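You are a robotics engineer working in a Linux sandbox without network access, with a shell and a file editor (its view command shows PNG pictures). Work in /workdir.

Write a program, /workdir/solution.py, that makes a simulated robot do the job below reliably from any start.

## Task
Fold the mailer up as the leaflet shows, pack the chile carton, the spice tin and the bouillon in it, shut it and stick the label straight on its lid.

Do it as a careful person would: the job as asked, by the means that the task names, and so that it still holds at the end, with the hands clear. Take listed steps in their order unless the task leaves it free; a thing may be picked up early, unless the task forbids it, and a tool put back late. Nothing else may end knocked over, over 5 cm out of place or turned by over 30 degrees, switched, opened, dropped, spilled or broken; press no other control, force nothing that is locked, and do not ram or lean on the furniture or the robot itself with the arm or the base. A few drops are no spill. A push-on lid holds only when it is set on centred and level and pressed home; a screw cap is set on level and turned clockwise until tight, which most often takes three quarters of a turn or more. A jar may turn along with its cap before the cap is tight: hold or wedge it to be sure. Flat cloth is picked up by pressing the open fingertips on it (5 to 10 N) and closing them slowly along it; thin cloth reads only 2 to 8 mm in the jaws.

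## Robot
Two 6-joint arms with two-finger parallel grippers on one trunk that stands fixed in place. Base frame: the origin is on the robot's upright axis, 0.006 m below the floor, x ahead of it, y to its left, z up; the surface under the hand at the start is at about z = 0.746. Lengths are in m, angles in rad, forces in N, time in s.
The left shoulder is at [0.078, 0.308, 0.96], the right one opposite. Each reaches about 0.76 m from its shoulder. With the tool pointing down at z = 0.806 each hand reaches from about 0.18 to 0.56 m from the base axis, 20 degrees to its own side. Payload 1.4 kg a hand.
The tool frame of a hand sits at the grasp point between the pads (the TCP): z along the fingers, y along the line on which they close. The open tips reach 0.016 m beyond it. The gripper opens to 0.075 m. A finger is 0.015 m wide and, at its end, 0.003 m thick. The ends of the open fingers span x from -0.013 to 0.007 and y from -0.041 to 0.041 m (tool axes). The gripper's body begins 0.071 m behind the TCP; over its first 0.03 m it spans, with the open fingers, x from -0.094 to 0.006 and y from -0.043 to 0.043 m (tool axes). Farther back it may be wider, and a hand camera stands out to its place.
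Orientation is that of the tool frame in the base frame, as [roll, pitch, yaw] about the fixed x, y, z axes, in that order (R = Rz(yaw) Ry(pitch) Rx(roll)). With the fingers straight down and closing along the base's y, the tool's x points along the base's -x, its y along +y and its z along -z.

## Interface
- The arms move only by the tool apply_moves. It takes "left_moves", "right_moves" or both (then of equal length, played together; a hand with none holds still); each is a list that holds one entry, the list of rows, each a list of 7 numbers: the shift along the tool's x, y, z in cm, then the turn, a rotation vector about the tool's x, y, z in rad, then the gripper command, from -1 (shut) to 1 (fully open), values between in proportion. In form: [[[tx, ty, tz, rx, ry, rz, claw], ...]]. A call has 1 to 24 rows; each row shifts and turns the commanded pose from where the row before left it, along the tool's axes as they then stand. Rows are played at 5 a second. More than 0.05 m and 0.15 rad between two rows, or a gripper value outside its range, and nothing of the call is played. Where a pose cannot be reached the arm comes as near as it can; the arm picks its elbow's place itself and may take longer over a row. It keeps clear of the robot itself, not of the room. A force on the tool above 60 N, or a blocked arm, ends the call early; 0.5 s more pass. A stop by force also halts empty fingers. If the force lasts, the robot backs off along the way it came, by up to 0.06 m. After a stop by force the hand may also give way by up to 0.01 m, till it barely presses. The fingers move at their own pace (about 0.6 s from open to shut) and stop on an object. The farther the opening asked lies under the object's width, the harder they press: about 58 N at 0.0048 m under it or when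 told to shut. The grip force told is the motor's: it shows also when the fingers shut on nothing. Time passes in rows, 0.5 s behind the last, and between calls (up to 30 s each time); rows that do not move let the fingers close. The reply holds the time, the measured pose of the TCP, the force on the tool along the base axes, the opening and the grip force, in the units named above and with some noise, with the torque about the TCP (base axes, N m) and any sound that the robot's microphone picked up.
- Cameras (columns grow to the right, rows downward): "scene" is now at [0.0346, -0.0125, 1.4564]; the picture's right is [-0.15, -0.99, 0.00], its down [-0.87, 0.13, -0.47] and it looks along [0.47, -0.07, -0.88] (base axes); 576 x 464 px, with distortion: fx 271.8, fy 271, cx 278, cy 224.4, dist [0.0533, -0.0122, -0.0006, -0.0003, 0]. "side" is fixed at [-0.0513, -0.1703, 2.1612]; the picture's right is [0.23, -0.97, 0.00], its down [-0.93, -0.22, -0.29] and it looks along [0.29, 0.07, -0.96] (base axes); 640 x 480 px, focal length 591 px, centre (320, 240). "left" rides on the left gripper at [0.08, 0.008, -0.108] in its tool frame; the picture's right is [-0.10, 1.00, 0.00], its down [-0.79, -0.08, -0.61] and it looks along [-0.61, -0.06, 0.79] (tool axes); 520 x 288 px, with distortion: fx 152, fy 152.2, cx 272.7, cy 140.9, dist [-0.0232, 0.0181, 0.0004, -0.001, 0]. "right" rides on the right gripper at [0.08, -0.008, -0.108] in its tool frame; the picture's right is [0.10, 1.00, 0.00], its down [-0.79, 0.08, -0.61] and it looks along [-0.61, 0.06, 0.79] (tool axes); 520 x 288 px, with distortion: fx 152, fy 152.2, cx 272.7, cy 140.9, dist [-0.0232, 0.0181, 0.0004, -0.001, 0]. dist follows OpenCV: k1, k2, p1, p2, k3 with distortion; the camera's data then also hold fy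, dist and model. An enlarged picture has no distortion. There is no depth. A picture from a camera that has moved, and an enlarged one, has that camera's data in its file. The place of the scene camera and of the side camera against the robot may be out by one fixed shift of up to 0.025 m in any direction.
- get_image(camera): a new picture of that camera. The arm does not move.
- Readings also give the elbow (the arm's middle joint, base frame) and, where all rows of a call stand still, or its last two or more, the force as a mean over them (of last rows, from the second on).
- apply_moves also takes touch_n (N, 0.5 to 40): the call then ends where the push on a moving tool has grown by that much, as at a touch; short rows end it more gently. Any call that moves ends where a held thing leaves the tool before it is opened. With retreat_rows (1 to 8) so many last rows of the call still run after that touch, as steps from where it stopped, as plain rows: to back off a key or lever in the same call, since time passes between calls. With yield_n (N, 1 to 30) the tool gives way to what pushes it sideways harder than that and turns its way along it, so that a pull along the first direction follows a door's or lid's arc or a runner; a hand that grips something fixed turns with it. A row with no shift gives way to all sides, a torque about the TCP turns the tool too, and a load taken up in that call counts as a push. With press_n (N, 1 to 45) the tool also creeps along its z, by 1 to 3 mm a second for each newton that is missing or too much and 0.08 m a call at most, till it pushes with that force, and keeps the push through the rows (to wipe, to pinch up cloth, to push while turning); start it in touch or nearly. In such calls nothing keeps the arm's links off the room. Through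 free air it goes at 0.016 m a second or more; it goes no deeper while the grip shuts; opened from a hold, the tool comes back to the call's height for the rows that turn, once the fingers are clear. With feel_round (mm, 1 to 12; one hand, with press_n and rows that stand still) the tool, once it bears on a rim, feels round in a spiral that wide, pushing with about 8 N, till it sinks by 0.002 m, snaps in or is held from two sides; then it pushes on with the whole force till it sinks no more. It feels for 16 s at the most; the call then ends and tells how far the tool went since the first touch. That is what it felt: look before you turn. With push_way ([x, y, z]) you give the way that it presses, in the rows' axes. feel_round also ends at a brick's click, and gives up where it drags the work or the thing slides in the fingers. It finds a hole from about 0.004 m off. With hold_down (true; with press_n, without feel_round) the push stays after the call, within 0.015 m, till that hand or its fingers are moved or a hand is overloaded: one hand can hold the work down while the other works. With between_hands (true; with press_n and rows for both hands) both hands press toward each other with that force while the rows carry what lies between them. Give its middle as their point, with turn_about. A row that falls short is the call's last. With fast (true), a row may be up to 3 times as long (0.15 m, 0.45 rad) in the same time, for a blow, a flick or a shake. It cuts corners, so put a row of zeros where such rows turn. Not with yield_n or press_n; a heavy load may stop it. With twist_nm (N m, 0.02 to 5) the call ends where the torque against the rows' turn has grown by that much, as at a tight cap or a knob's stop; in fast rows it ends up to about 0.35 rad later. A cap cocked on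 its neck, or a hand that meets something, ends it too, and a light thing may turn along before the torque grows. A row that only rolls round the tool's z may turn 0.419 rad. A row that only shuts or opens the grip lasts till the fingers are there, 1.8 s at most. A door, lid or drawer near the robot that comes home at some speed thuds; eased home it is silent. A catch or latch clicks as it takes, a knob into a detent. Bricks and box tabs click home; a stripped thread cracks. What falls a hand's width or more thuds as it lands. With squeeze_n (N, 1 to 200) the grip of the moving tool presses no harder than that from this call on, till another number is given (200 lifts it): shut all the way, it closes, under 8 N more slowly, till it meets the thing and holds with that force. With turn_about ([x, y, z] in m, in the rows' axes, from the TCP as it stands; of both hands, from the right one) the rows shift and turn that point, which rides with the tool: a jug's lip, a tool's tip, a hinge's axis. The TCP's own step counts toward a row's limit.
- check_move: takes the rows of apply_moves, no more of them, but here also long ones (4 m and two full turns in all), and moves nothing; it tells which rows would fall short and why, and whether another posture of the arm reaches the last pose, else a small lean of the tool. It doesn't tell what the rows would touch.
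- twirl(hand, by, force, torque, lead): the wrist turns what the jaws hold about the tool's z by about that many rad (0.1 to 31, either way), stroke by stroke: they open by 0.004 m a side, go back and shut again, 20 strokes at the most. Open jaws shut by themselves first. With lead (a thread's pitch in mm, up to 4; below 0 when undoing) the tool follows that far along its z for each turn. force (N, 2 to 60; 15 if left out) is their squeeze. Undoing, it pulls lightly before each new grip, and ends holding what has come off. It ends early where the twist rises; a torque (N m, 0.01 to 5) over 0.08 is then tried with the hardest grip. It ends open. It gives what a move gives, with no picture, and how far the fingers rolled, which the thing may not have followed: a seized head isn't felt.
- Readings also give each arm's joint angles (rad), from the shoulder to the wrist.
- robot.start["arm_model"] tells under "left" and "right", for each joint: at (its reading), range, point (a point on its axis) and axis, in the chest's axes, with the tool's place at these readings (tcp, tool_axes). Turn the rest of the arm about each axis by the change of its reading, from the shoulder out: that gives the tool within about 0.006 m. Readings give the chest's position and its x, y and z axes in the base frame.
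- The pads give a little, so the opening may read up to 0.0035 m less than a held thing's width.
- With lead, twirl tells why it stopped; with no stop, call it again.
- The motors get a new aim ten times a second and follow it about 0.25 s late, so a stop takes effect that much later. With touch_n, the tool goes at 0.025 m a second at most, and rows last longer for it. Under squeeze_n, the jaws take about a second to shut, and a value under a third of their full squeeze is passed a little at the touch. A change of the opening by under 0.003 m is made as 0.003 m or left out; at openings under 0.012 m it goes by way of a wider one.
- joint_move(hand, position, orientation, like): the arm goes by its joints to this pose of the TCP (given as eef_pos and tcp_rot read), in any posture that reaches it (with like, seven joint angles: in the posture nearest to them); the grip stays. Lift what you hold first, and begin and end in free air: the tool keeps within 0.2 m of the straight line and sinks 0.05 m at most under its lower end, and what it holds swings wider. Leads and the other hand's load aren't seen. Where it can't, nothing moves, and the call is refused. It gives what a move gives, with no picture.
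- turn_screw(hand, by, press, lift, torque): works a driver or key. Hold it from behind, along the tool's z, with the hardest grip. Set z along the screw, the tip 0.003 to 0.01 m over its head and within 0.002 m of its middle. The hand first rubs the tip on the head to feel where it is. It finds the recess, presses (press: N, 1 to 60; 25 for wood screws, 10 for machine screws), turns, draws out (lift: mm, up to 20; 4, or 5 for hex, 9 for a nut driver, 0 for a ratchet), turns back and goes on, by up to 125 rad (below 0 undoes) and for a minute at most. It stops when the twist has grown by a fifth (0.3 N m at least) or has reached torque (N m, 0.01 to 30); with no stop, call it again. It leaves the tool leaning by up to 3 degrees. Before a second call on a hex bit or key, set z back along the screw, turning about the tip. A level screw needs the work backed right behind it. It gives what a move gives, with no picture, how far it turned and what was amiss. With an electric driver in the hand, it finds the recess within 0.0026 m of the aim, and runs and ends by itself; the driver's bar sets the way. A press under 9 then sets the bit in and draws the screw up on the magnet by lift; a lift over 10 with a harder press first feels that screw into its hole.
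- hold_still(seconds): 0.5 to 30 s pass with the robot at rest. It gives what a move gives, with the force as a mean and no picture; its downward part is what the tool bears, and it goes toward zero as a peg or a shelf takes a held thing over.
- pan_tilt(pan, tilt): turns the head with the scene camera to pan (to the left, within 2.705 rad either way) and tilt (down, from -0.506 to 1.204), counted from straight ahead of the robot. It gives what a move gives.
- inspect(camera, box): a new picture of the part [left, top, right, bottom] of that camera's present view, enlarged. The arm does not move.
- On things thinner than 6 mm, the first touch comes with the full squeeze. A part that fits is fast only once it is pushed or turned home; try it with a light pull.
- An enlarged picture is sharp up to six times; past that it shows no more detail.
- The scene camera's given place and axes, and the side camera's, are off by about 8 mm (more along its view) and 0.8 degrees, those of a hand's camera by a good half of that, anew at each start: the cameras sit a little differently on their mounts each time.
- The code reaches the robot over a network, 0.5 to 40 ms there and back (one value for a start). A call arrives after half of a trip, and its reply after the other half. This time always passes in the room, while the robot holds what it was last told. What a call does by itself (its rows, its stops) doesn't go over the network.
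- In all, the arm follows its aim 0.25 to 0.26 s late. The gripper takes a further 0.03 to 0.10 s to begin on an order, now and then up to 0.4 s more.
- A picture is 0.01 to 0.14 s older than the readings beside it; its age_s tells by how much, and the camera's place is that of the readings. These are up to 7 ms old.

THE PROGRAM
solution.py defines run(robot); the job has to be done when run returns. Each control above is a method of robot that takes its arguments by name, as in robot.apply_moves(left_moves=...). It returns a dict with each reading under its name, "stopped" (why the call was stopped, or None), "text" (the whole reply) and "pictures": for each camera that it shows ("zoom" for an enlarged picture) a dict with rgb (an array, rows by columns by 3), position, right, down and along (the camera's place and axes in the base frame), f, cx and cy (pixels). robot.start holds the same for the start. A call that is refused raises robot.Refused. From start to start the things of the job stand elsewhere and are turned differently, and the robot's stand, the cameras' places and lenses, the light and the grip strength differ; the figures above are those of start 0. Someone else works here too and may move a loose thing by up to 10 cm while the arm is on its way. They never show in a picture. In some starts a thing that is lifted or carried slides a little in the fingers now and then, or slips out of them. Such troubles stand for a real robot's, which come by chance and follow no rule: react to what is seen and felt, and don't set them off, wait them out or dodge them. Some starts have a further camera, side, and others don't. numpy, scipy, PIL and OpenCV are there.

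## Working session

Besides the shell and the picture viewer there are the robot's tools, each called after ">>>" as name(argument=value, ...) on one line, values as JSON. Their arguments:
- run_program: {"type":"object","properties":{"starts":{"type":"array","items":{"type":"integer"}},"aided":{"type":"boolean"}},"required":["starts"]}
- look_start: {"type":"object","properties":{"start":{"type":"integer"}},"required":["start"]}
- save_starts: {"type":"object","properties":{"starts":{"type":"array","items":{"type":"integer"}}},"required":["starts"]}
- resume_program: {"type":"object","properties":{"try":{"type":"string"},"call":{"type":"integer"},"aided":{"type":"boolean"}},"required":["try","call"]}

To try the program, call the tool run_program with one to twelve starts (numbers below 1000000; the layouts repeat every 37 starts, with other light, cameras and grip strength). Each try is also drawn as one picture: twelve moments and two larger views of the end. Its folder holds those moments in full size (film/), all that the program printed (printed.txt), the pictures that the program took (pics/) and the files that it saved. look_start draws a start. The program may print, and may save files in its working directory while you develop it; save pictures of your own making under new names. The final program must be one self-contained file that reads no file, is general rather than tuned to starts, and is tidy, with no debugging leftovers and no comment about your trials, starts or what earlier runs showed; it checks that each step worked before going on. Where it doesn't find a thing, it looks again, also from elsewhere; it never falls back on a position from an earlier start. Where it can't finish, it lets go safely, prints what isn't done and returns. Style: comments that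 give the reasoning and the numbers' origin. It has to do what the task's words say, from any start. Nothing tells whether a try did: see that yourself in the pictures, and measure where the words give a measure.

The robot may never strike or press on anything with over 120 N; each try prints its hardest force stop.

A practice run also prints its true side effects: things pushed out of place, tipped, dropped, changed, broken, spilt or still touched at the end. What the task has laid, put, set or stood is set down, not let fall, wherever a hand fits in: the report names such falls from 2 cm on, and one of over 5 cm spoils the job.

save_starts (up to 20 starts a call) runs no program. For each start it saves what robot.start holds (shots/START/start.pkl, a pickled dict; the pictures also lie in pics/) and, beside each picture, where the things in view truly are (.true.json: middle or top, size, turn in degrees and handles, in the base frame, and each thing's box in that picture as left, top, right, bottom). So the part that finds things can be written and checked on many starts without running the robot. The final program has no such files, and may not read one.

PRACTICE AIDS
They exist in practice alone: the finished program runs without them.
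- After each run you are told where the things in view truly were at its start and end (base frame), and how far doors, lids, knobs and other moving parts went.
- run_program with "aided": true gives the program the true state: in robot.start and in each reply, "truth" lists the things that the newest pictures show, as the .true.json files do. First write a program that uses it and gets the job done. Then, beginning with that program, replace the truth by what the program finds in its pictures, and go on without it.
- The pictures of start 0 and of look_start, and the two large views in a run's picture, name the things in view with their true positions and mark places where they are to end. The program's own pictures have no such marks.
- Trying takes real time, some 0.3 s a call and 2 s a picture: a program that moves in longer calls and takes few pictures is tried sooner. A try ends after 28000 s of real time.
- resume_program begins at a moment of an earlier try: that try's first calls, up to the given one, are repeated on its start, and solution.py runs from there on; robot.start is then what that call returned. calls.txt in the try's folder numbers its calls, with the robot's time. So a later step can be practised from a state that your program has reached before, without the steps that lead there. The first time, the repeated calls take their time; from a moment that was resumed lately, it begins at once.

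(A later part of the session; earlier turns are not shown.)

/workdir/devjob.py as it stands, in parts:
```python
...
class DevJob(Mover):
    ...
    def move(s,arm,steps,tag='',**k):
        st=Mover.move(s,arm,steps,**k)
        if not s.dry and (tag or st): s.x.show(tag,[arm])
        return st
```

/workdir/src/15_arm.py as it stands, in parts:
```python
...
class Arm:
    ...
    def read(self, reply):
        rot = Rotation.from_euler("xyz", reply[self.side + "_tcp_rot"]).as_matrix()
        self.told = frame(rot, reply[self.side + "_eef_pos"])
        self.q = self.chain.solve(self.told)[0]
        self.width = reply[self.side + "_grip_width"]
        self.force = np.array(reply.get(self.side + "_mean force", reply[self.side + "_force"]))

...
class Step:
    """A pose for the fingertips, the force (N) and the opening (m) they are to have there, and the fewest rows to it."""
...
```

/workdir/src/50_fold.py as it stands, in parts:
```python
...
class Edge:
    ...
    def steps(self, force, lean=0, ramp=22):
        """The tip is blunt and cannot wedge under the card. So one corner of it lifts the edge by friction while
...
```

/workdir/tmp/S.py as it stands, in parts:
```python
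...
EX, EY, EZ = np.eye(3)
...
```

```bash
cd /workdir && cat src/45_job.py src/50_fold.py
```

```text
# ------------------------------------------------------------ planned moves

NO_PUSH = np.zeros(3)


class Manoeuvre:
    """Steps for one arm that depend on some settings, each (preferred, least, most), which planning may vary."""

    def __init__(self, arm, make, touch=(), **free):
        self.arm, self.make, self.touch, self.free = arm, make, touch, free
        self.settings = None

    def steps(self):
        return self.make(**self.settings)


class Mover:
    """Plans and plays moves that keep clear of the room and of the other arm."""

    def __init__(self, hands, room):
        self.hands, self.room, self.mailer = hands, room, room.mailer
        self.left, self.right = hands.left, hands.right

    def other(self, arm):
        return self.left if arm is self.right else self.right

    def strains(self, arm, steps, touch=(), beside=None):
        """The worst strains along some steps. `beside` are steps that the other arm takes meanwhile or later."""
        other, opening, worst = self.other(arm), (arm.claw + 1) * 0.0375, {}
        postures = [other.angles_for(step.pose)[0] for step in beside] if beside else [other.aim]
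        others = [np.concatenate(part) for part in zip(*(arm_balls(other, q) for q in postures))]
        swept = [flap for step in beside or () if step.folds for flap in raised_flaps(self.mailer, step.folds)]
        for step in steps:
            opening = opening if step.opening is None else step.opening
            q, margin = arm.angles_for(step.pose)
            flaps = raised_flaps(self.mailer, step.folds) + (swept if step is steps[-1] else [])
            strains = self.room.strains(arm, step.pose, q, opening, flaps, others, touch)
            for name, strain in (strains | {"reach": 150 * max(0.12 - margin, 0)}).items():
                worst[name] = max(worst.get(name, 0), strain)
        return worst

    def plan(self, manoeuvre, beside=None):
        """Choose a manoeuvre's settings; gives the strain that is left."""
        def cost(settings):
            return sum(self.strains(manoeuvre.arm, manoeuvre.make(**settings), manoeuvre.touch, beside).values())

        manoeuvre.settings = search(cost, manoeuvre.free, manoeuvre.settings)
        return cost(manoeuvre.settings)

    def rest_pose(self, arm):
        return frame(pointing(-EZ, -EX), (0.3, -arm.sign * 0.36, self.room.table + 0.2))

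    def way_strain(self, arm, poses, opening):
        """The worst strain on the way through some poses, going by the joints."""
        flaps, others = raised_flaps(self.mailer), arm_balls(self.other(arm), self.other(arm).aim)
        solved = [arm.angles_for(pose) for pose in poses]
        worst, angles = 300 * max(0.05 - min(margin for _, margin in solved), 0), [arm.aim] + [q for q, _ in solved]
        for a, b in zip(angles, angles[1:]):
            for q in np.linspace(a, b, int(np.abs(b - a).max() / 0.08) + 3)[1:-1]:
                worst = max(worst, sum(self.room.strains(arm, arm.true_pose(q), q, opening, flaps, others).values()))
        return worst

    def travel(self, arm, pose, opening=None):
        """Go through free air to a pose, by the first way that is clear or else by the clearest."""
        here, rest, random = arm.goal, self.rest_pose(arm), np.random.default_rng(0)
        width = max((arm.claw + 1) * 0.0375, opening or 0)

        def aside(at, back=0.09, shift=(0, 0, 0)):
            return shifted(at @ frame(pos=-back * EZ), shift)

        def anywhere(at):
            return aside(at, random.uniform(0, 0.12), random.uniform((-0.08, -0.08, 0), (0.03, 0.08, 0.12)))

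        ways = [[], [aside(pose)], [aside(here)], [aside(here), aside(pose)], [aside(here), rest, aside(pose)]]
        ways += [[anywhere(here), *[rest][:count % 2], anywhere(pose)] for count in range(24)]
        least, best = np.inf, None
        for way in ways:
            strain = self.way_strain(arm, way + [pose], width) + 0.3 * len(way)
            if strain < least:
                least, best = strain, way
            if least < 2:
                break
        steps = [Step(p, opening=opening) for p in best + [pose]]
        self.travelled = least
        return self.hands.move({arm: steps}, pace=0.04, by_joints=True, rest=0)

    def park(self, *arms):
        for arm in arms:
            self.travel(arm, self.rest_pose(arm))

    def reach(self, arm, step):
        return self.travel(arm, step.pose, step.opening)

    def move(self, arm, steps, tag="", **options):
        return self.hands.move({arm: steps}, **options)

    def wait(self, seconds):
        self.hands.robot.hold_still(seconds=seconds)


# ------------------------------------------------------------------- folding

FORK = 34       # opening (mm) of a hand that works a flap with one finger


def leaning(arm, out, back=0, spin=0):
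    """Tool axes (in the mailer's) of a hand that leans to its own side and back toward the robot, in degrees.
    Its camera is on the robot's side; a spin of 90 brings that to the hand's own side."""
    return (turn(EY, arm.sign * out * DEG) @ turn(EX, back * DEG) @ turn(EZ, arm.sign * spin * DEG)
            @ pointing(-EZ, -EY))


def polar(radius, degrees):
    return radius * np.cos(degrees * DEG), radius * np.sin(degrees * DEG)


class Edge:
    """A place on a free edge of the flat blank. `inward` is square to the edge, `camera` runs along it."""

    def __init__(self, mailer, at, inward, camera):
        self.mailer, self.at, self.inward, self.camera = mailer, np.append(at, 0), unit(inward), unit(camera)
        self.pad = -np.sign(np.cross(-EZ, self.camera) @ self.inward) * FORK / 2      # the outer finger's tool y

    def axes(self, ramp, lean, yaw=0):
        return (turn(np.cross(self.inward, self.camera), yaw * DEG) @ turn(np.cross(-EZ, self.inward), ramp * DEG)
                @ turn(np.cross(EZ, self.camera), lean * DEG) @ pointing(-EZ, self.camera))

    def hand(self, corner, inset, rise, rot):
        """The hand's pose with a corner (-6 or 6 mm) of the outer finger's tip so far in from the edge and so high."""
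        at = self.at + corner * self.camera + inset * self.inward + rise * EZ
        return self.mailer.hand(at, rot, (corner, self.pad, 0))

    def push(self, inward, up):
        return self.mailer.way(inward * self.inward + up * EZ)

    def steps(self, force, lean=0, ramp=22):
        """The tip is blunt and cannot wedge under the card. So one corner of it lifts the edge by friction while
        the finger leans over, which leaves the other corner below the card, and that one is then swung under."""
        def rolled(inset, rise, ramp, more, yaw):
            return self.hand(-6, inset, rise + 12 * np.sin((lean + more) * DEG), self.axes(ramp, lean + more, yaw))

        return [Step(rolled(-6, 30, 12, 0, 4), opening=FORK * MM),
                Step(rolled(-3, 8, 12, 0, 4), rows=3),
                Step(rolled(-2.5, -2, 12, 0, 4), rows=3),
                Step(rolled(0, -2, 12, 0, 4), self.push(force, -1), rows=3),
                Step(rolled(0, -0.5, 12, 0, 4), self.push(force, 0.8), rows=3),
                Step(rolled(0, -0.5, 12, 25, 9), rows=8),
                Step(rolled(0, -0.5, ramp, 25, -4), rows=5)]


def get_under(job, arm, steps):
    """Play an Edge's steps; those after the landing go by the height at which the table was felt."""
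    job.reach(arm, steps[0])
    job.move(arm, steps[1:4], "land")
    felt = np.clip(arm.pose[2, 3] - arm.goal[2, 3] - 1 * MM, -2 * MM, 3 * MM)
    job.move(arm, [Step(shifted(step.pose, felt * EZ), step.push, rows=step.rows) for step in steps[4:7]], "walk", rest=0)


def hold_for(job, work, x, y, force=28):
    """Plan a manoeuvre, and press the blank on the table with the other hand where that is out of its way."""
    arm = job.other(work.arm)

    def make(x, y, out, back, spin):
        above, near, on = (job.mailer.hand((x, y, z), leaning(arm, out, back, spin)) for z in (30, 10, 3))
        return [Step(above, opening=0), Step(near, rows=2), Step(on, rows=3)]

    hold = Manoeuvre(arm, make, x=x, y=y, out=(30, 0, 55), back=(15, -15, 45), spin=(0, -90, 130))
    job.plan(work)
    job.plan(hold, beside=work.steps())
    steps = hold.steps()
    job.reach(arm, steps[0])
    job.move(arm, steps[1:] + [Step(steps[-1].pose, -force * EZ, rows=4)], "hold")


def let_go(job, arm):
    job.move(arm, [Step(arm.goal, NO_PUSH, rows=3), Step(shifted(arm.goal, 0.027 * EZ), rows=2)], rest=0)
    job.park(arm)


def raise_front_wall(job):
    arm, mailer = job.right, job.mailer

    def make(x, ramp, lean):
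        edge = Edge(mailer, (x, -129.4), EY, EX)

        def under_wall(angle, force=5.5):
            run, rise = polar(np.interp(angle, (10, 60), (59, 52)), angle)
            rot = edge.axes(np.interp(angle, (60, 100), (ramp, 10)), np.interp(angle, (10, 100), (25, lean)), -3)
            push = edge.push(*polar(force, np.interp(angle, (60, 130), (25, -40))))
            return Step(edge.hand(6, 63 - run, rise, rot), push, rows=2, folds={"front wall": angle})

        return (edge.steps(7, ramp=ramp) + [under_wall(angle) for angle in (10, 25, 40, 55, 70, 85, 100, 115, 135)]
                + [under_wall(110, 3), under_wall(85, 0), under_wall(55, 0)])

    work = Manoeuvre(arm, make, ["front wall"], x=(72, 62, 85), ramp=(22, 12, 24), lean=(25, 10, 35))
    hold_for(job, work, (0, -60, 40), (10, -10, 45), 35)
    job.look()
    job.plan(work)
    steps = work.steps()
    get_under(job, arm, steps)
    job.move(arm, steps[7:-3], "over")
    job.wait(4)
    job.move(arm, steps[-3:], "off")
    job.look({"front wall": 78})
    job.park(arm)
    let_go(job, job.left)


def raise_back_wall(job):
    """The back wall has no free edge: it is raised by the left wing, which lies between the open fingers."""
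    arm, mailer = job.left, job.mailer
    edge = Edge(mailer, (-139, 175), (0.864, 0.504, 0), (0.504, -0.864, 0))

    def under_wing(back, ahead, down=0.35, lag=0, load=1.0, out=0):
        folds = {"back wall": back, "lid": 22 * load * min(1, back / 31), "left lid wing": 8 * load}
        lid = inverse(mailer.pose) @ Mailer(mailer.pose, folds).frames()["lid"]
        depth = np.interp(back, (0, 50), (13, 1))       # at first the wing's edge rides on the sloping pad
        at = carry(lid, np.array([-120, np.interp(back, (10, 50), (195, 215)), -depth]) * MM) / MM
        along = unit((0.88, ahead, -np.interp(back, (0, 60, 135), (0.52, 0.35, down))))
        rot = pointing(along, turn(EX, -lag * DEG) @ -lid[:3, 1])
        push = mailer.way(2.3 * load * min(1, back / 31) * lid[:3, 2])
        return Step(mailer.hand(at - out * along, rot, (0, edge.pad, 0)), push, FORK * MM, folds=folds)

    def make_lift(lean, ahead):
        return (edge.steps(6, lean) + [under_wing(back, ahead) for back in (10, 20, 35, 50, 65)]
                + [under_wing(50, ahead, load=0.5), under_wing(33, ahead, load=0)])

    def make_fold(ahead, down, lag):
        def at(back, **more):
            share = np.interp(back, (50, 135), (0, 1))
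            return under_wing(back, (1 - share) * lift.settings["ahead"] + share * ahead, down, share * lag, **more)

        return ([at(50, load=0.5)] + [at(back) for back in (65, 80, 95, 110, 125, 135)]
                + [at(120, load=0.7), at(105, load=0.4), at(90, load=0.2), at(74, load=0), at(74, load=0, out=50)])

    lift = Manoeuvre(arm, make_lift, ["left lid wing"], lean=(3, 0, 10), ahead=(0.25, 0, 0.6))
    fold = Manoeuvre(arm, make_fold, ["left lid wing"], ahead=(0, -0.4, 0.3), down=(0.35, 0.1, 0.7), lag=(10, 0, 30))
    hold_for(job, lift, (0, -40, 50), (0, -25, 25))
    job.look()
    job.plan(lift)
    steps = lift.steps()
    get_under(job, arm, steps)
    job.move(arm, steps[7:-2], "up", rest=0)
    job.move(arm, steps[-2:], "down")
    job.look({"back wall": 33})
    let_go(job, job.right)
    hold_for(job, fold, (138, 125, 160), (0, -30, 30), 35)
    job.look()
    job.plan(fold)
    steps = fold.steps()
    job.move(arm, steps[:-5], "over")
    job.wait(4)
    job.move(arm, steps[-5:], "off")
    job.look({"back wall": 78})
    job.park(arm)
    let_go(job, job.right)


def ear_push(job, arm, end):
    """Push an ear round with the shut fingers; `end` is -1 at the front wall and 1 at the back wall."""
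    mailer, name = job.mailer, f"{arm.side} {'front' if end < 0 else 'back'} ear"

    def make(out, back, spin, later_out, later_back):
        def behind(angle, force=0.0):
            ear = inverse(mailer.pose) @ Mailer(mailer.pose, mailer.angles | {name: angle}).frames()[name]
            at = carry(ear, np.array([arm.sign * 150, end * 102, -4]) * MM) / MM
            rot = leaning(arm, *(np.interp(angle, (0, 140), ends) for ends in ((out, later_out), (back, later_back))), spin)
            return Step(mailer.hand(at, rot), mailer.way(force * ear[:3, 2]), 0, folds={name: max(angle, 0)})

        return [behind(-25)] + [behind(angle, 1.5) for angle in (0, 25, 50, 75, 100, 120, 140)] + [behind(105), behind(60)]

    return Manoeuvre(arm, make, [name], out=(25, 0, 55), back=(10, -20, 35), spin=(0, -90, 130), later_out=(20, 0, 45),
                     later_back=(10, -20, 45))


def fold_ears(job, arm):
    pushes = [ear_push(job, arm, end) for end in (-1, 1)]
    for push in pushes:
        job.plan(push)
    hold_for(job, Manoeuvre(arm, lambda: pushes[0].steps() + pushes[1].steps(), PANELS), (0, -60, 60), (0, -35, 35), 22)
    for push in pushes:
        job.look()
        job.plan(push)
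        steps = push.steps()
        job.reach(arm, steps[0])
        job.move(arm, steps[1:-2], "ear")
        job.wait(3)
        job.move(arm, steps[-2:], "off")
        job.look({push.touch[0]: 84})
    job.park(arm)
    let_go(job, job.other(arm))
```

```bash
cd /workdir && cat dev.py devjob.py devgeo.py mk last tmp/hdr.py exp/f1.py; cat tmp/u.py; ls runs | tail -5
```

```text
# ---------------------------------------------------------------- dev helpers
import pickle, os, time, sys
from PIL import Image
np.set_printoptions(precision=4, suppress=True, linewidth=170)
class Rec:
    def __init__(s, robot, n=0):
        s.r = robot; s.start = robot.start; s.Refused = robot.Refused; s.n = n; s.log = []; s.last = robot.start
    def __getattr__(s, name):
        def f(**k):
            try: r = getattr(s.r, name)(**k)
            except s.Refused as e: print('  !! refused',s.n,name,e); raise
            if name=='check_move': return r
            s.n += 1; s.last = r
            e=extra(r)
            if e and name not in ('get_image','inspect'): print('  !!',s.n,name,*e)
            return r
        return f
SHORT={'front wall':'F','back wall':'B','lid':'lid','tuck flap':'tuck'}
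for _s in SIDES:
    for _a,_b in (('front ear','fe'),('back ear','be'),('outer wall','o'),('wall top','t'),('inner wall','i'),('lid wing','w')): SHORT[_s+' '+_a]=_s[0].upper()+_b
def read_pose(r,s): return frame(Rotation.from_euler('xyz',r[s+'_tcp_rot']).as_matrix(), r[s+'_eef_pos'])
def tru(r):
    if 'truth' not in r: return ''
    t={x['name']:x for x in r['truth']}; m=t.get('mailer')
    return (f"M{[round(c*1000) for c in m['centre']]}/{m['yaw']:.0f}/{m['tilt']} " if m else '')+' '.join(f"{b}{t['mailer '+a]['now']:.{int(abs(t['mailer '+a]['now'])<10)}f}" for a,b in SHORT.items() if 'mailer '+a in t and abs(t['mailer '+a]['now'])>.7)
def extra(r): return [l for l in r['text'].split('\n') if not l.startswith(('time:','left_','right_','chest ','head pan','stops so far')) and 'joints allow' not in l]
def TM(r):
    t={x['name']:x for x in r['truth']}; c=np.array(t['mailer']['centre']); a=[t['mailer']['yaw']*DEG]
    for n,o in (('right outer wall',0),('left outer wall',np.pi),('back wall',-np.pi/2),('front wall',np.pi/2)):
        if 'mailer '+n in t: d=t['mailer '+n]['pivot']-c; a.append(a[0]+wrap(np.arctan2(d[1],d[0])+o-a[0]))
    return frame(turn(EZ,np.mean(a)),c)
LOG=[]
_play=Hands.play
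def _logged(self,rows,**o):
    st=_play(self,rows,**o); r=self.robot.last
    for a in rows: LOG.append(dict(n=self.robot.n,side=a.side,q=a.q,aim=a.aim,cmd=a.chain.solve(a.command)[0],way=a.way,F=a.force,T=r[a.side+'_torque'],g=a.weight_torques(a.q),links=a.chain.links(a.q),push=a.push))
    return st
Hands.play=_logged
def devcal(robot,h,M,n=18):
    rng=np.random.default_rng(1); c=M[:3,3]; shots=[]; tips={}
    home={a:frame(pointing(-EZ,-EX),[0.27,-a.sign*.34,0.98]) for a in h.arms.values()}
    for a in home: a.claw=-1
    h.move(home,by_joints=True,pace=.035)
    for a in home:
        sg=-a.sign; poses=[]; views=[]; lags=[]
        while len(poses)<n:
            z=np.array([rng.uniform(-.5,.8),-sg*rng.uniform(-.4,1.0),-1]); b=np.pi-sg*rng.uniform(-1.2,2.4)
            T=frame(pointing(z,np.array([np.cos(b),np.sin(b),0])),c+[rng.uniform(-.08,.12),sg*rng.uniform(-.03,.2),rng.uniform(.045,.12)])
            q,mg=a.angles_for(T)
            if mg<.15 or carry(T,[.1,0,-.136])[0]<.22 or carry(T,[0,0,-.2])[0]<.24: continue
            poses.append((T,q))
        while poses:
            T,q=poses.pop(int(np.argmin([np.abs(q-a.aim).max() for T,q in poses])))
            h.move({a:T},by_joints=True,pace=.035,rest=2)
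            v=View(robot.get_image(camera=a.side)['pictures'][a.side]).balance(); views.append(v)
            mount=inverse(a.told@TIP)@v.told
            if shots and shots[-1][0] is a: v.pose=v.told@corr
            C=locate_camera(v,M); lags.append((a.way,a.chain.solve(a.command)[0]-a.q))
            if C is None: print('fail'); continue
            corr=inverse(v.told)@v.pose
            shots.append((a,a.q,a.way,mount,inverse(M)@v.pose,C))
        p=np.array([.0055,0,-.0005]); v.pose=mount; near=v.project(p); ap=finger_apex(views,near); print(near,ap)
        v.pose=np.eye(4); tips[a]=[(p,v.rays([ap])[0])]
        h.move({a:home[a]},by_joints=True,pace=.035)
    M2,lo=fit_errors(shots,M,tips); print(np.round(lo,1),(inverse(M)@M2)[:3,3])
    for a in home: a.goal=a.true_pose(a.aim,a.way)
    return M2
class X:
    """experiment helper: all in mailer frame, mm"""
    def __init__(s, robot):
        s.r=Rec(robot); s.h=Hands(s.r); s.L=s.h.left; s.R=s.h.right; s.k=0
        s.cams={c:View(p) for c,p in robot.start['pictures'].items()}
        for v in s.cams.values(): v.rgb=None
        s.T0=TM(robot.start); s.M=s.M0=devcal(s.r,s.h,s.T0)
    def P(s,p,along,edge,tool=(0,0,0)):
        return s.M@frame(pointing(along,edge),np.array(p)*MM)@frame(pos=-np.array(tool)*MM)
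    def go(s,paths,tag='',settle=False,tool=(0,0,0),**k):
        for a,p in paths.items():
            for T in (p if isinstance(p,list) else [p]):
                q,m=a.angles_for(getattr(T,'pose',T))
                if m<0.03: print('  LIMIT',tag,a.side,q,m)
        st=s.h.move(paths,**k)
        if settle: s.h.settle(*paths)
        if tag or st: s.show(tag,paths,tool)
    def show(s,tag,arms,tool=(0,0,0)):
        f=lambda T:np.round(carry(inverse(s.M)@T,np.array(tool)*MM)*1000,1)
        print(s.r.n,tag,*[f"{a.side[0]}{np.round(f(a.goal)).astype(int)} e{f(a.pose)-f(a.goal)} F{np.round(a.force@s.M[:3,:3]).astype(int)}" for a in arms],tru(s.r.last))
    def snap(s,cam='side',at=(0,20,30),w=260):
        if cam in SIDES and w!=260: p=s.r.inspect(camera=cam,box=[int(at[0]-w),int(at[1]-w*.55),int(at[0]+w),int(at[1]+w*.55)])['pictures']['zoom']
        elif cam in SIDES: p=s.r.get_image(camera=cam)['pictures'][cam]
        else:
            v=s.cams[cam]; P=carry(s.M,np.array(at)*MM); c=v.project(P); h=w*MM*v.focal[0]/np.linalg.norm(P-v.pose[:3,3])
            p=s.r.inspect(camera=cam,box=[int(b) for b in np.clip((c[0]-h,c[1]-h*.75,c[0]+h,c[1]+h*.75),0,[*v.size,*v.size])])['pictures']['zoom']
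        im=p['rgb'].copy(); cv2.putText(im,str(s.r.n),(5,25),0,.8,(255,255,0),2); s.k+=1; Image.fromarray(im).save(f's{s.k:02d}.png')
    def ang(s,n):
        t={a['name']:a for a in s.r.last['truth']}
        return t['mailer '+n]['now'] if 'mailer '+n in t else np.nan
    def sync(s): s.M=s.M0@inverse(s.T0)@TM(s.r.last)
    def save(s,name):
        r=s.r; s.n=r.n; s.r=s.h.robot=None; pickle.dump({**s.__dict__,'h':None,'L':s.L.__dict__|{'chain':s.L.chain.__dict__},'R':s.R.__dict__|{'chain':s.R.chain.__dict__},'cams':{c:v.__dict__ for c,v in s.cams.items()}},open(name+'.pkl','wb')); s.r=s.h.robot=r; print('CHECKPOINT',name,r.n)
    @staticmethod
    def load(robot,path):
        def mk(c,d): o=c.__new__(c); o.__dict__.update(d); return o
        s=mk(X,pickle.load(open('/workdir/runs/'+path+'.pkl','rb'))); s.L,s.R=mk(Arm,s.L),mk(Arm,s.R); s.k=0
        for a in (s.L,s.R): a.chain=mk(Chain,a.chain); a.__dict__.setdefault('push',np.zeros(3))
        s.cams={c:mk(View,d) for c,d in s.cams.items()}; s.r=Rec(robot,s.n)
        s.h=mk(Hands,dict(robot=s.r,arms={'left':s.L,'right':s.R},left=s.L,right=s.R,clicks=0)); return s
def done(): pickle.dump(LOG,open('log.pkl','wb')); print(' '*3000)
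def tipsnap(x,arm,part,w=26,cam=None):
    cam=cam or arm
    if not hasattr(x,'mounts'): x.mounts={}
    if cam.side not in x.mounts:
        v=View(x.r.get_image(camera=cam.side)['pictures'][cam.side]); v.rgb=None; x.mounts[cam.side]=(inverse(cam.told@TIP)@v.told@small_pose(cam.errors[MOUNT_ERROR]),v.__dict__)
    m,d=x.mounts[cam.side]; v=View.__new__(View); v.__dict__.update(d); v.pose=cam.pose@m
    x.snap(cam.side,v.project(carry(arm.pose,np.array(part)*MM)),w)
# ---- dev: job on truth
class DevJob(Mover):
    verbose=True
    @staticmethod
    def of(x):
        m=Mailer(x.M,getattr(x,'angles',None)); j=DevJob(x.h,Room(m,x.M0[2,3]-.0015)); j.x=x; j.dry=False; j.verbose=False; j.look(); return j
    @staticmethod
    def fake(pos=(.42,0),yaw=-90,angles=None):
        j=DevJob(Hands(Rec(Fake(31))),Room(Mailer(frame(turn(EZ,yaw*DEG),(*pos,.74)),angles),.7385)); j.dry=True
        j.hands.move({a:j.rest_pose(a) for a in (j.left,j.right)},by_joints=True)
        return j
    def look(s,expect={}):
        s.mailer.angles|=expect
        if s.dry: return
        s.x.sync(); s.mailer.pose=s.x.M
        for t in s.x.r.last['truth']:
            if 'now' in t: s.mailer.angles[t['name'][7:]]=t['now']
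        s.x.angles=s.mailer.angles
    def plan(s,m,beside=None):
        t=time.process_time(); c=Mover.plan(s,m,beside)
        if m.free and (s.verbose or c>6): print('  plan',m.arm.side[0],m.make.__qualname__.split('.')[0],' '.join(f'{k}={v:.2g}' if abs(v)<1 else f'{k}={v:.0f}' for k,v in m.settings.items()),'|',*[f'{SHORT.get(k,k)}:{v:.0f}' for k,v in s.strains(m.arm,m.steps(),m.touch,beside).items() if v>1],f'({time.process_time()-t:.0f}s)')
        return c
    def travel(s,arm,pose,opening=None):
        st=Mover.travel(s,arm,pose,opening)
        if s.travelled>5 or st: print('  travel',arm.side[0],round(s.travelled),st or '')
        return st
    def move(s,arm,steps,tag='',**k):
        st=Mover.move(s,arm,steps,**k)
        if not s.dry and (tag or st): s.x.show(tag,[arm])
        return st
class Fake:
    """offline robot: goes exactly where it is told"""
    class Refused(Exception): pass
    def __init__(s,start):
        s.start=pickle.load(open(f'/workdir/shots/{start}/start.pkl','rb')); s.T={k:read_pose(s.start,k) for k in SIDES}; s.w={k:.075 for k in SIDES}; s.t=0
    def reply(s):
        r={'stopped':None,'text':'time: 0','time':s.t}
        for k in SIDES: r|={k+'_eef_pos':s.T[k][:3,3],k+'_tcp_rot':Rotation.from_matrix(s.T[k][:3,:3]).as_euler('xyz'),k+'_grip_width':s.w[k],k+'_force':np.zeros(3),k+'_torque':np.zeros(3)}
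        return r
    def apply_moves(s,**k):
        for side in SIDES:
            for row in k.get(side+'_moves',[[]])[0]: s.T[side]=s.T[side]@small_pose([*np.array(row[:3])/100,*row[3:6]]); s.w[side]=(row[6]+1)*.0375
        s.t+=.5+.2*max(len(k.get(side+'_moves',[[]])[0]) for side in SIDES); return s.reply()
    def hold_still(s,seconds): s.t+=seconds; return s.reply()
#!/bin/bash
cat src/[0-9]*.py dev.py devgeo.py devjob.py "$@" > solution.py && python3 -c "import ast;ast.parse(open('solution.py').read())"; rm -f tmp/a.png tmp/b.png
#!/bin/bash
# print the newest run's output and montage its snaps into tmp/a.png
d=$(ls -d runs/* | tail -1); echo $d; grep -v '^ *$' $d/printed.txt | sed 's/  */ /g' | cut -c1-${W:-230}; rm -f tmp/a.png
ls $d/s[0-9]*.png >/dev/null 2>&1 && python3 tmp/mont.py tmp/a.png ${1:-3} $d/s[0-9]*.png; date
import glob,os
os.chdir('/workdir')
exec(''.join(open(f).read() for f in sorted(glob.glob('src/[0-9]*.py'))+['dev.py','devgeo.py','devjob.py']))
def run(robot):
    x=X.load(robot,'012_start31/cal'); j=DevJob.of(x); x.snap()
    raise_front_wall(j); x.snap(); x.save('front')
    if not x.ang('front wall')>50: return done()
    x.snap(at=(-40,170,30),w=120)
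    raise_back_wall(j); x.snap(); x.save('back')
    if not j.mailer.angles['back wall']>50: return done()
    fold_ears(j,j.right); x.snap(); fold_ears(j,j.left); x.snap(); x.save('ears')
    done()
import pickle,numpy as np,cv2,json,glob
from PIL import Image
from scipy.spatial.transform import Rotation as Rot
np.set_printoptions(precision=4,suppress=True,linewidth=160)
def proj(p,X):
    d=np.asarray(X)-p['position']; z=d@p['along']; x=(d@p['right'])/z; y=(d@p['down'])/z
    if 'dist' in p:
        k1,k2,p1,p2,k3=p['dist']; r2=x*x+y*y; k=1+k1*r2+k2*r2*r2
        x,y=x*k+2*p1*x*y+p2*(r2+2*x*x), y*k+p1*(r2+2*y*y)+2*p2*x*y
    return np.stack([p['cx']+p['f']*x,p['cy']+p.get('fy',p['f'])*y],-1)
def rect(p,o,u,v,ur,vr,sc,grid=10,lab=20):
    us=np.arange(ur[0],ur[1],1/sc); vs=np.arange(vr[1],vr[0],-1/sc)
    U,V=np.meshgrid(us,vs)
    X=o+U[...,None]*u/1000+V[...,None]*v/1000
    uv=proj(p,X).astype(np.float32)
    im=cv2.remap(p['rgb'],uv[...,0],uv[...,1],cv2.INTER_LINEAR)
    if grid:
        ov=im.copy()
        for a in range(int(np.ceil(ur[0]/grid))*grid,ur[1],grid):
            x=int((a-ur[0])*sc); cv2.line(ov,(x,0),(x,len(vs)),(255,0,0) if a==0 else (255,255,255),1)
        for a in range(int(np.ceil(vr[0]/grid))*grid,vr[1],grid):
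            y=int((vr[1]-a)*sc); cv2.line(ov,(0,y),(len(us),y),(255,0,0) if a==0 else (255,255,255),1)
        im=cv2.addWeighted(im,0.75,ov,0.25,0)
        for a in range(int(np.ceil(ur[0]/lab))*lab,ur[1],lab): cv2.putText(im,str(a),(int((a-ur[0])*sc),12),0,0.4,(255,255,0),1)
        for a in range(int(np.ceil(vr[0]/lab))*lab,vr[1],lab): cv2.putText(im,str(a),(0,int((vr[1]-a)*sc)),0,0.4,(255,255,0),1)
    return im
def stack(ims,cols,name='tmp/a.png'):
    h=max(i.shape[0] for i in ims); w=max(i.shape[1] for i in ims); rows=(len(ims)+cols-1)//cols
    W=np.zeros((h*rows,w*cols,3),np.uint8)
    for k,i in enumerate(ims): W[h*(k//cols):h*(k//cols)+i.shape[0],w*(k%cols):w*(k%cols)+i.shape[1]]=i
    Image.fromarray(W).save(name)
023_start31
024_start31
025_start31
026_start31
027_start31
```

View /workdir/runs/003_start0/leaf.png

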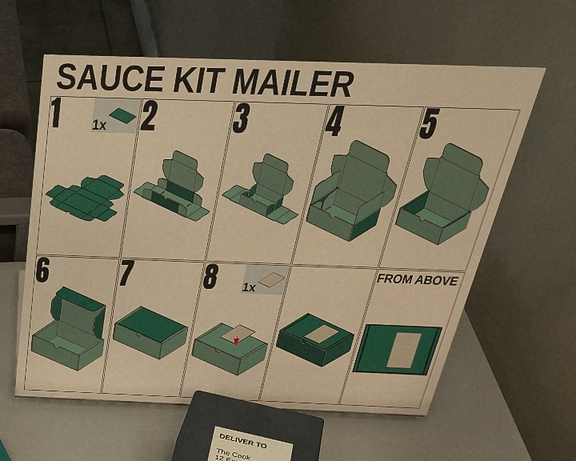

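```bash
cd /workdir && W=200 ./last | head -40; grep -v '^ *$' runs/026_start31/printed.txt | cut -c1-200 | head -40; cat exp/f2.py exp/f3.py
```

```text
runs/027_start31
 !! 79 apply_moves stopped in row 15 (left hand): the arm was blocked (hand on something outside); the commanded pose is now the measured one
79 hold l[-22 8 3] e[ 0.3 -1. -1.1] F[ 3 2 30] M[431, -6, 738]/-78/0 
81 land r[ 73 -113 2] e[-21. 43.2 15.4] F[ 1 -5 1] M[441, -3, 738]/-76/0 
82 walk r[ 70 -112 12] e[-9.3 59.5 42.3] F[ 0 2 -2] M[441, -3, 738]/-76/0 
83 over r[ 72 -14 42] e[ 0.3 28.8 5.8] F[ 0 -3 0] M[441, -3, 738]/-76/0 
85 off r[ 72 -82 52] e[-0.6 1. 2.3] F[ 0 2 -1] M[441, -3, 738]/-76/0 
CHECKPOINT front 89
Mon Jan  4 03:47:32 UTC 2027
52 8 False [x0.4 y-0.0 z0.1 h0.0] [x0.7 y-0.0 z2.5 h2.3] [x0.8 y0.2 z4.4 h3.6] [x0.9 y-0.0 z4.5 h3.5] [x0.9 y-0.8 z5.2 h3.6] [x1.1 y-1.3 z5.6 h3.5] [x1.2 y-1.0 z8.3 h6.2]
    M[431, -6, 738]/-78/0 
52 8 True [x0.1 y0.1 z-0.3 h0.0] [x0.7 y0.1 z1.8 h1.8] [x1.0 y0.4 z3.6 h3.3] [x0.0 y0.8 z5.6 h1.5] [x-3.0 y0.7 z6.3 h1.1] [x-1.6 y-1.7 z6.1 h1.2] [x-1.9 y-1.1 z8.7 h3.6]
    M[431, -6, 738]/-78/0 
52 5 True [x0.2 y0.0 z-0.2 h0.4] [x0.7 y-0.0 z1.5 h2.1] [x0.9 y0.1 z3.4 h3.6] [x2.1 y0.5 z5.8 h1.4] [x-1.7 y0.1 z6.2 h1.0] [x-0.2 y-1.9 z5.6 h0.7] [x-0.4 y-1.7 z7.3 h2.4]
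    M[431, -6, 738]/-78/0 F1.0
125 5 True [x-1.6 y5.3 z0.1 h1.0] [x-0.8 y5.3 z1.9 h3.0] [x-0.6 y5.3 z3.6 h5.0] [x-0.5 y5.5 z5.1 h6.9] [x-0.8 y6.2 z6.0 h7.4] [x-1.2 y5.7 z5.7 h7.3] [x-1.0 y6.1 z7.7 h9.3]
    M[431, -6, 738]/-78/0 F0.8
30 5 False [x0.1 y0.0 z-0.5 h0.9] [x0.6 y0.2 z1.1 h2.0] [x0.4 y0.3 z2.5 h3.6] [x0.4 y0.2 z3.4 h4.5] [x0.6 y-0.6 z4.3 h4.5] [x0.7 y-1.1 z4.9 h4.5] [x0.4 y-0.8 z7.0 h6.7]
    M[431, -6, 738]/-78/0 
70 8 True [x0.1 y0.1 z-0.2 h0.4] [x0.6 y0.3 z1.7 h2.2] [x0.9 y0.7 z3.8 h3.8] [x1.1 y0.9 z5.3 h5.5] [x1.4 y1.4 z5.6 h5.6] [x2.3 y0.3 z5.7 h5.7] [x2.2 y0.8 z7.8 h7.6]
    M[431, -5, 738]/-78/0 
125 8 True [x-0.1 y-0.0 z-0.3 h0.1] [x0.6 y0.3 z1.5 h2.0] [x0.9 y0.5 z3.5 h3.8] [x1.0 y0.9 z5.4 h5.4] [x0.8 y1.2 z5.9 h5.7] [x0.7 y0.4 z5.5 h5.7] [x0.6 y0.8 z8.1 h7.9]
    M[431, -5, 738]/-78/0 
30 6.5 True [x0.1 y0.1 z-0.1 h0.7] [x0.7 y0.1 z1.7 h2.5] [x0.6 y0.4 z3.5 h4.5] [x0.8 y0.8 z5.2 h6.5] [x0.6 y1.1 z5.4 h6.6] [x1.6 y0.6 z5.7 h6.7] [x1.4 y0.9 z5.9 h6.8]
    M[431, -5, 738]/-78/0 
def run(robot):
    x=X.load(robot,'012_start31/cal'); j=DevJob.of(x); R=x.R
    edge=Edge(j.mailer,(30,-129.4),EY,EX); st=edge.steps(6)
    hold_for(j,Manoeuvre(R,lambda:st,['front wall']),(0,-60,40),(10,-10,45),35); x.save('held')
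    j.reach(R,st[0]); A=(-6,edge.pad,0)
    for i,s in enumerate(st[1:]):
        x.go({R:s},f's{i+1}',tool=A); Rm=(inverse(R.goal)@R.pose); print('     rot err',np.round((inverse(x.M)@R.goal)[:3,:3]@rotvec(Rm[:3,:3])/DEG,1)); tipsnap(x,R,(0,edge.pad,0))
    done()
def run(robot):
    x=X.load(robot,'022_start31/held'); j=DevJob.of(x); R=x.R
    V1=[(0,12,0,4),(1,12,6,4),(1,12,13,4),(1,15,17,1),(1,19,21,-2),(1,22,24,-4),(5,22,24,-4)]
    V2=[(0,12,0,4),(0,12,9,6),(0,12,18,8),(0,12,27,10),(0,14,27,3),(0,22,27,-4),(4,22,27,-4)]
    for X0,N,V in ((52,8,V1),(52,8,V2),(52,5,V2),(125,5,V2),(30,5,V1),(70,8,V2),(125,8,V2),(30,6.5,V2)):
        e=Edge(j.mailer,(X0,-129.4),EY,EX) if X0<100 else Edge(j.mailer,(X0,-125.7),(-.068,1,0),(1,.068,0)); A=np.array((-6,e.pad,0))*MM
        st=e.steps(N); j.reach(R,st[0]); j.move(R,st[1:4]); pos=lambda:carry(inverse(x.M)@R.pose,A)/MM; p0=pos(); o=[]
        for rise,ramp,lean,yaw in V:
            j.move(R,[Step(e.hand(-6,0,p0[2]+.5+rise+12*np.sin(lean*DEG),e.axes(ramp,lean,yaw)),e.push(N,.8),rows=2)],rest=0)
            p=pos()-p0
            if p[1]>12: o.append('SLIP'); break
            h=(63*x.ang('front wall') if X0<100 else 59*x.ang('front wall')+(X0-106)*x.ang('right front ear'))*DEG
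            o.append(f'[x{p[0]:.1f} y{p[1]:.1f} z{p[2]:.1f} h{h:.1f}]')
        print(X0,N,V is V2,*o)
        x.go({R:[Step(e.hand(6,-12,6,e.axes(22,24,0)),NO_PUSH,rows=1),Step(e.hand(6,-12,25,e.axes(12,0,0)))]},rest=0); j.look(); print('   ',tru(x.r.last))
    done()
```

View /workdir/start0/pics/000_side.png

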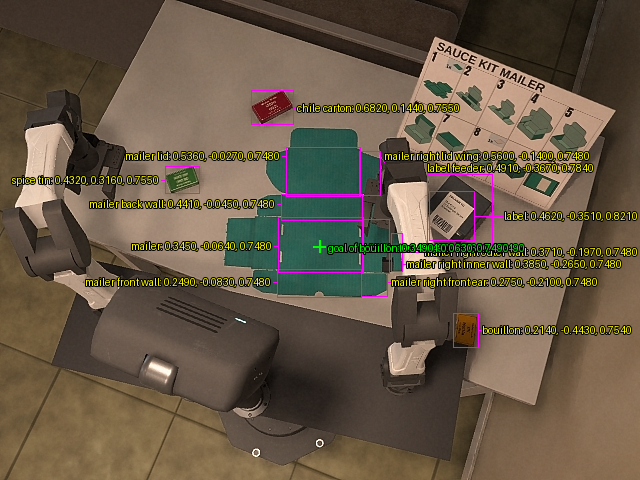

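```bash
cd /workdir && python3 - <<'E'
s=open('src/50_fold.py').read()
s=s.replace("""    job.move(arm, steps[1:] + [Step(steps[-1].pose, -force * EZ, rows=4)], "hold")
""","""    job.move(arm, steps[1:], rest=0)
    # The robot calls a press that needs too great a lead "blocked" and lets off: then press less.
    while job.move(arm, [Step(steps[-1].pose, -force * EZ, rows=4)], "hold") and force > 12:
        force -= 5
""")
s=s.replace("(10, -10, 45), 35)","(10, -10, 45), 30)").replace("(0, -30, 30), 35)","(0, -30, 30), 30)")
open('src/50_fold.py','w').write(s)
E
./mk exp/f1.py
```

```text
(no output)
```

>>> resume_program(try="012_start31", call=76, aided=true)

```text
start 31: the program ran to its end; ended at 154 s after 14 calls; force stops 0; side effects: none; picture: runs/028_start31/film.png
truly, at the start (base frame, m): mailer middle [0.431, -0.006, 0.738], turned -78.0 degrees; chile carton middle [0.421, 0.431, 0.745], turned -58.0 degrees; mailer inside top [0.435, -0.005, 0.739], turned -78.0 degrees; spice tin middle [0.374, 0.313, 0.745], turned -20.0 degrees; bouillon middle [0.228, -0.37, 0.744], turned -90.0 degrees; label middle [0.389, -0.405, 0.811], turned -94.0 degrees; mailer right front ear middle [0.362, -0.152, 0.738], turned to -0.0 degrees (shut 90.0, open 0.0); mailer right outer wall middle [0.458, -0.138, 0.738], turned to 0.0 degrees (shut 90.0, open 0.0); mailer right wall top middle [0.465, -0.172, 0.738], turned to 0.0 degrees (shut 90.0, open 0.0); mailer right inner wall middle [0.472, -0.206, 0.738], turned to 0.0 degrees (shut 90.0, open 0.0); mailer front wall middle [0.335, -0.025, 0.738], turned to 0.0 degrees (shut 90.0, open 0.0); mailer left front ear middle [0.31, 0.102, 0.738], turned to -0.0 degrees (shut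 90.0, open 0.0); mailer left wall top middle [0.397, 0.161, 0.738], turned to 0.0 degrees (shut 90.0, open 0.0); mailer left inner wall middle [0.39, 0.194, 0.738], turned to 0.0 degrees (shut 90.0, open 0.0); mailer left outer wall middle [0.404, 0.126, 0.738], turned to 0.0 degrees (shut 90.0, open 0.0); mailer right back ear middle [0.552, -0.114, 0.738], turned to 0.0 degrees (shut 90.0, open 0.0)
truly, at the end (base frame, m): mailer middle [0.431, -0.006, 0.738], turned -78.0 degrees; chile carton middle [0.421, 0.431, 0.745], turned -58.0 degrees; mailer inside top [0.435, -0.005, 0.739], turned -78.0 degrees; spice tin middle [0.374, 0.313, 0.745], turned -20.0 degrees; bouillon middle [0.228, -0.37, 0.744], turned -90.0 degrees; label middle [0.389, -0.405, 0.811], turned -94.0 degrees; label feeder middle [0.422, -0.408, 0.774], turned -94.0 degrees; mailer left inner wall middle [0.39, 0.194, 0.738], turned to -0.0 degrees (shut 90.0, open 0.0); mailer left wall top middle [0.397, 0.161, 0.738], turned to -0.0 degrees (shut 90.0, open 0.0); mailer right front ear middle [0.362, -0.152, 0.738], turned to 0.0 degrees (shut 90.0, open 0.0); mailer left outer wall middle [0.404, 0.126, 0.738], turned to 0.0 degrees (shut 90.0, open 0.0); mailer right inner wall middle [0.472, -0.206, 0.738], turned to -0.0 degrees (shut 90.0, open 0.0); mailer left front ear middle [0.31, 0.102, 0.738], turned to 0.0 degrees (shut 90.0, open 0.0); mailer right wall top middle [0.465, -0.172, 0.738], turned to -0.0 degrees (shut 90.0, open 0.0); mailer left back ear middle [0.5, 0.141, 0.738], turned to 0.0 degrees (shut 90.0, open 0.0); mailer right outer wall middle [0.458, -0.138, 0.738], turned to 0.0 degrees (shut 90.0, open 0.0)
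truly, parts that move: mailer right front ear turns from 90 (shut) to 0 (open) degrees: -0 at the start, -0 to -0 on the way, 0 at the end; mailer right outer wall turns from 90 (shut) to 0 (open) degrees: 0 at the start, 0 to 0 on the way, 0 at the end; mailer right wall top turns from 90 (shut) to 0 (open) degrees: 0 at the start, 0 to 0 on the way, -0 at the end; mailer right inner wall turns from 90 (shut) to 0 (open) degrees: 0 at the start, 0 to 0 on the way, -0 at the end; mailer front wall turns from 90 (shut) to 0 (open) degrees: 0 at the start, 0 to 0.3 on the way, 0 at the end; mailer left front ear turns from 90 (shut) to 0 (open) degrees: -0 at the start, -0 to -0 on the way, 0 at the end; mailer left wall top turns from 90 (shut) to 0 (open) degrees: 0 at the start, 0 to 0 on the way, -0 at the end; mailer left inner wall turns from 90 (shut) to 0 (open) degrees: 0 at the start, 0 to 0 on the way, -0 at the end
```

```bash
cd /workdir && W=170 ./last | head -60
```

```text
runs/028_start31
80 hold l[-20 10 3] e[-10. -12.3 -15.6] F[ 3 2 27] M[431, -6, 738]/-78/0 
82 land r[ 73 -113 2] e[-1.8 2.9 2.3] F[ 0 -10 5] M[431, -6, 738]/-78/0 
83 walk r[ 70 -112 10] e[-1.6 0.9 -0.4] F[ 0 -4 -2] M[431, -6, 738]/-78/0 
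84 over r[ 72 -14 42] e[ 0.8 26.5 1.4] F[ 0 -3 1] M[431, -6, 738]/-78/0 
86 off r[ 72 -82 52] e[ 1.8 0.1 -2.6] F[ 0 2 -1] M[431, -6, 738]/-78/0 
CHECKPOINT front 90
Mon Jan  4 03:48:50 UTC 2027
```

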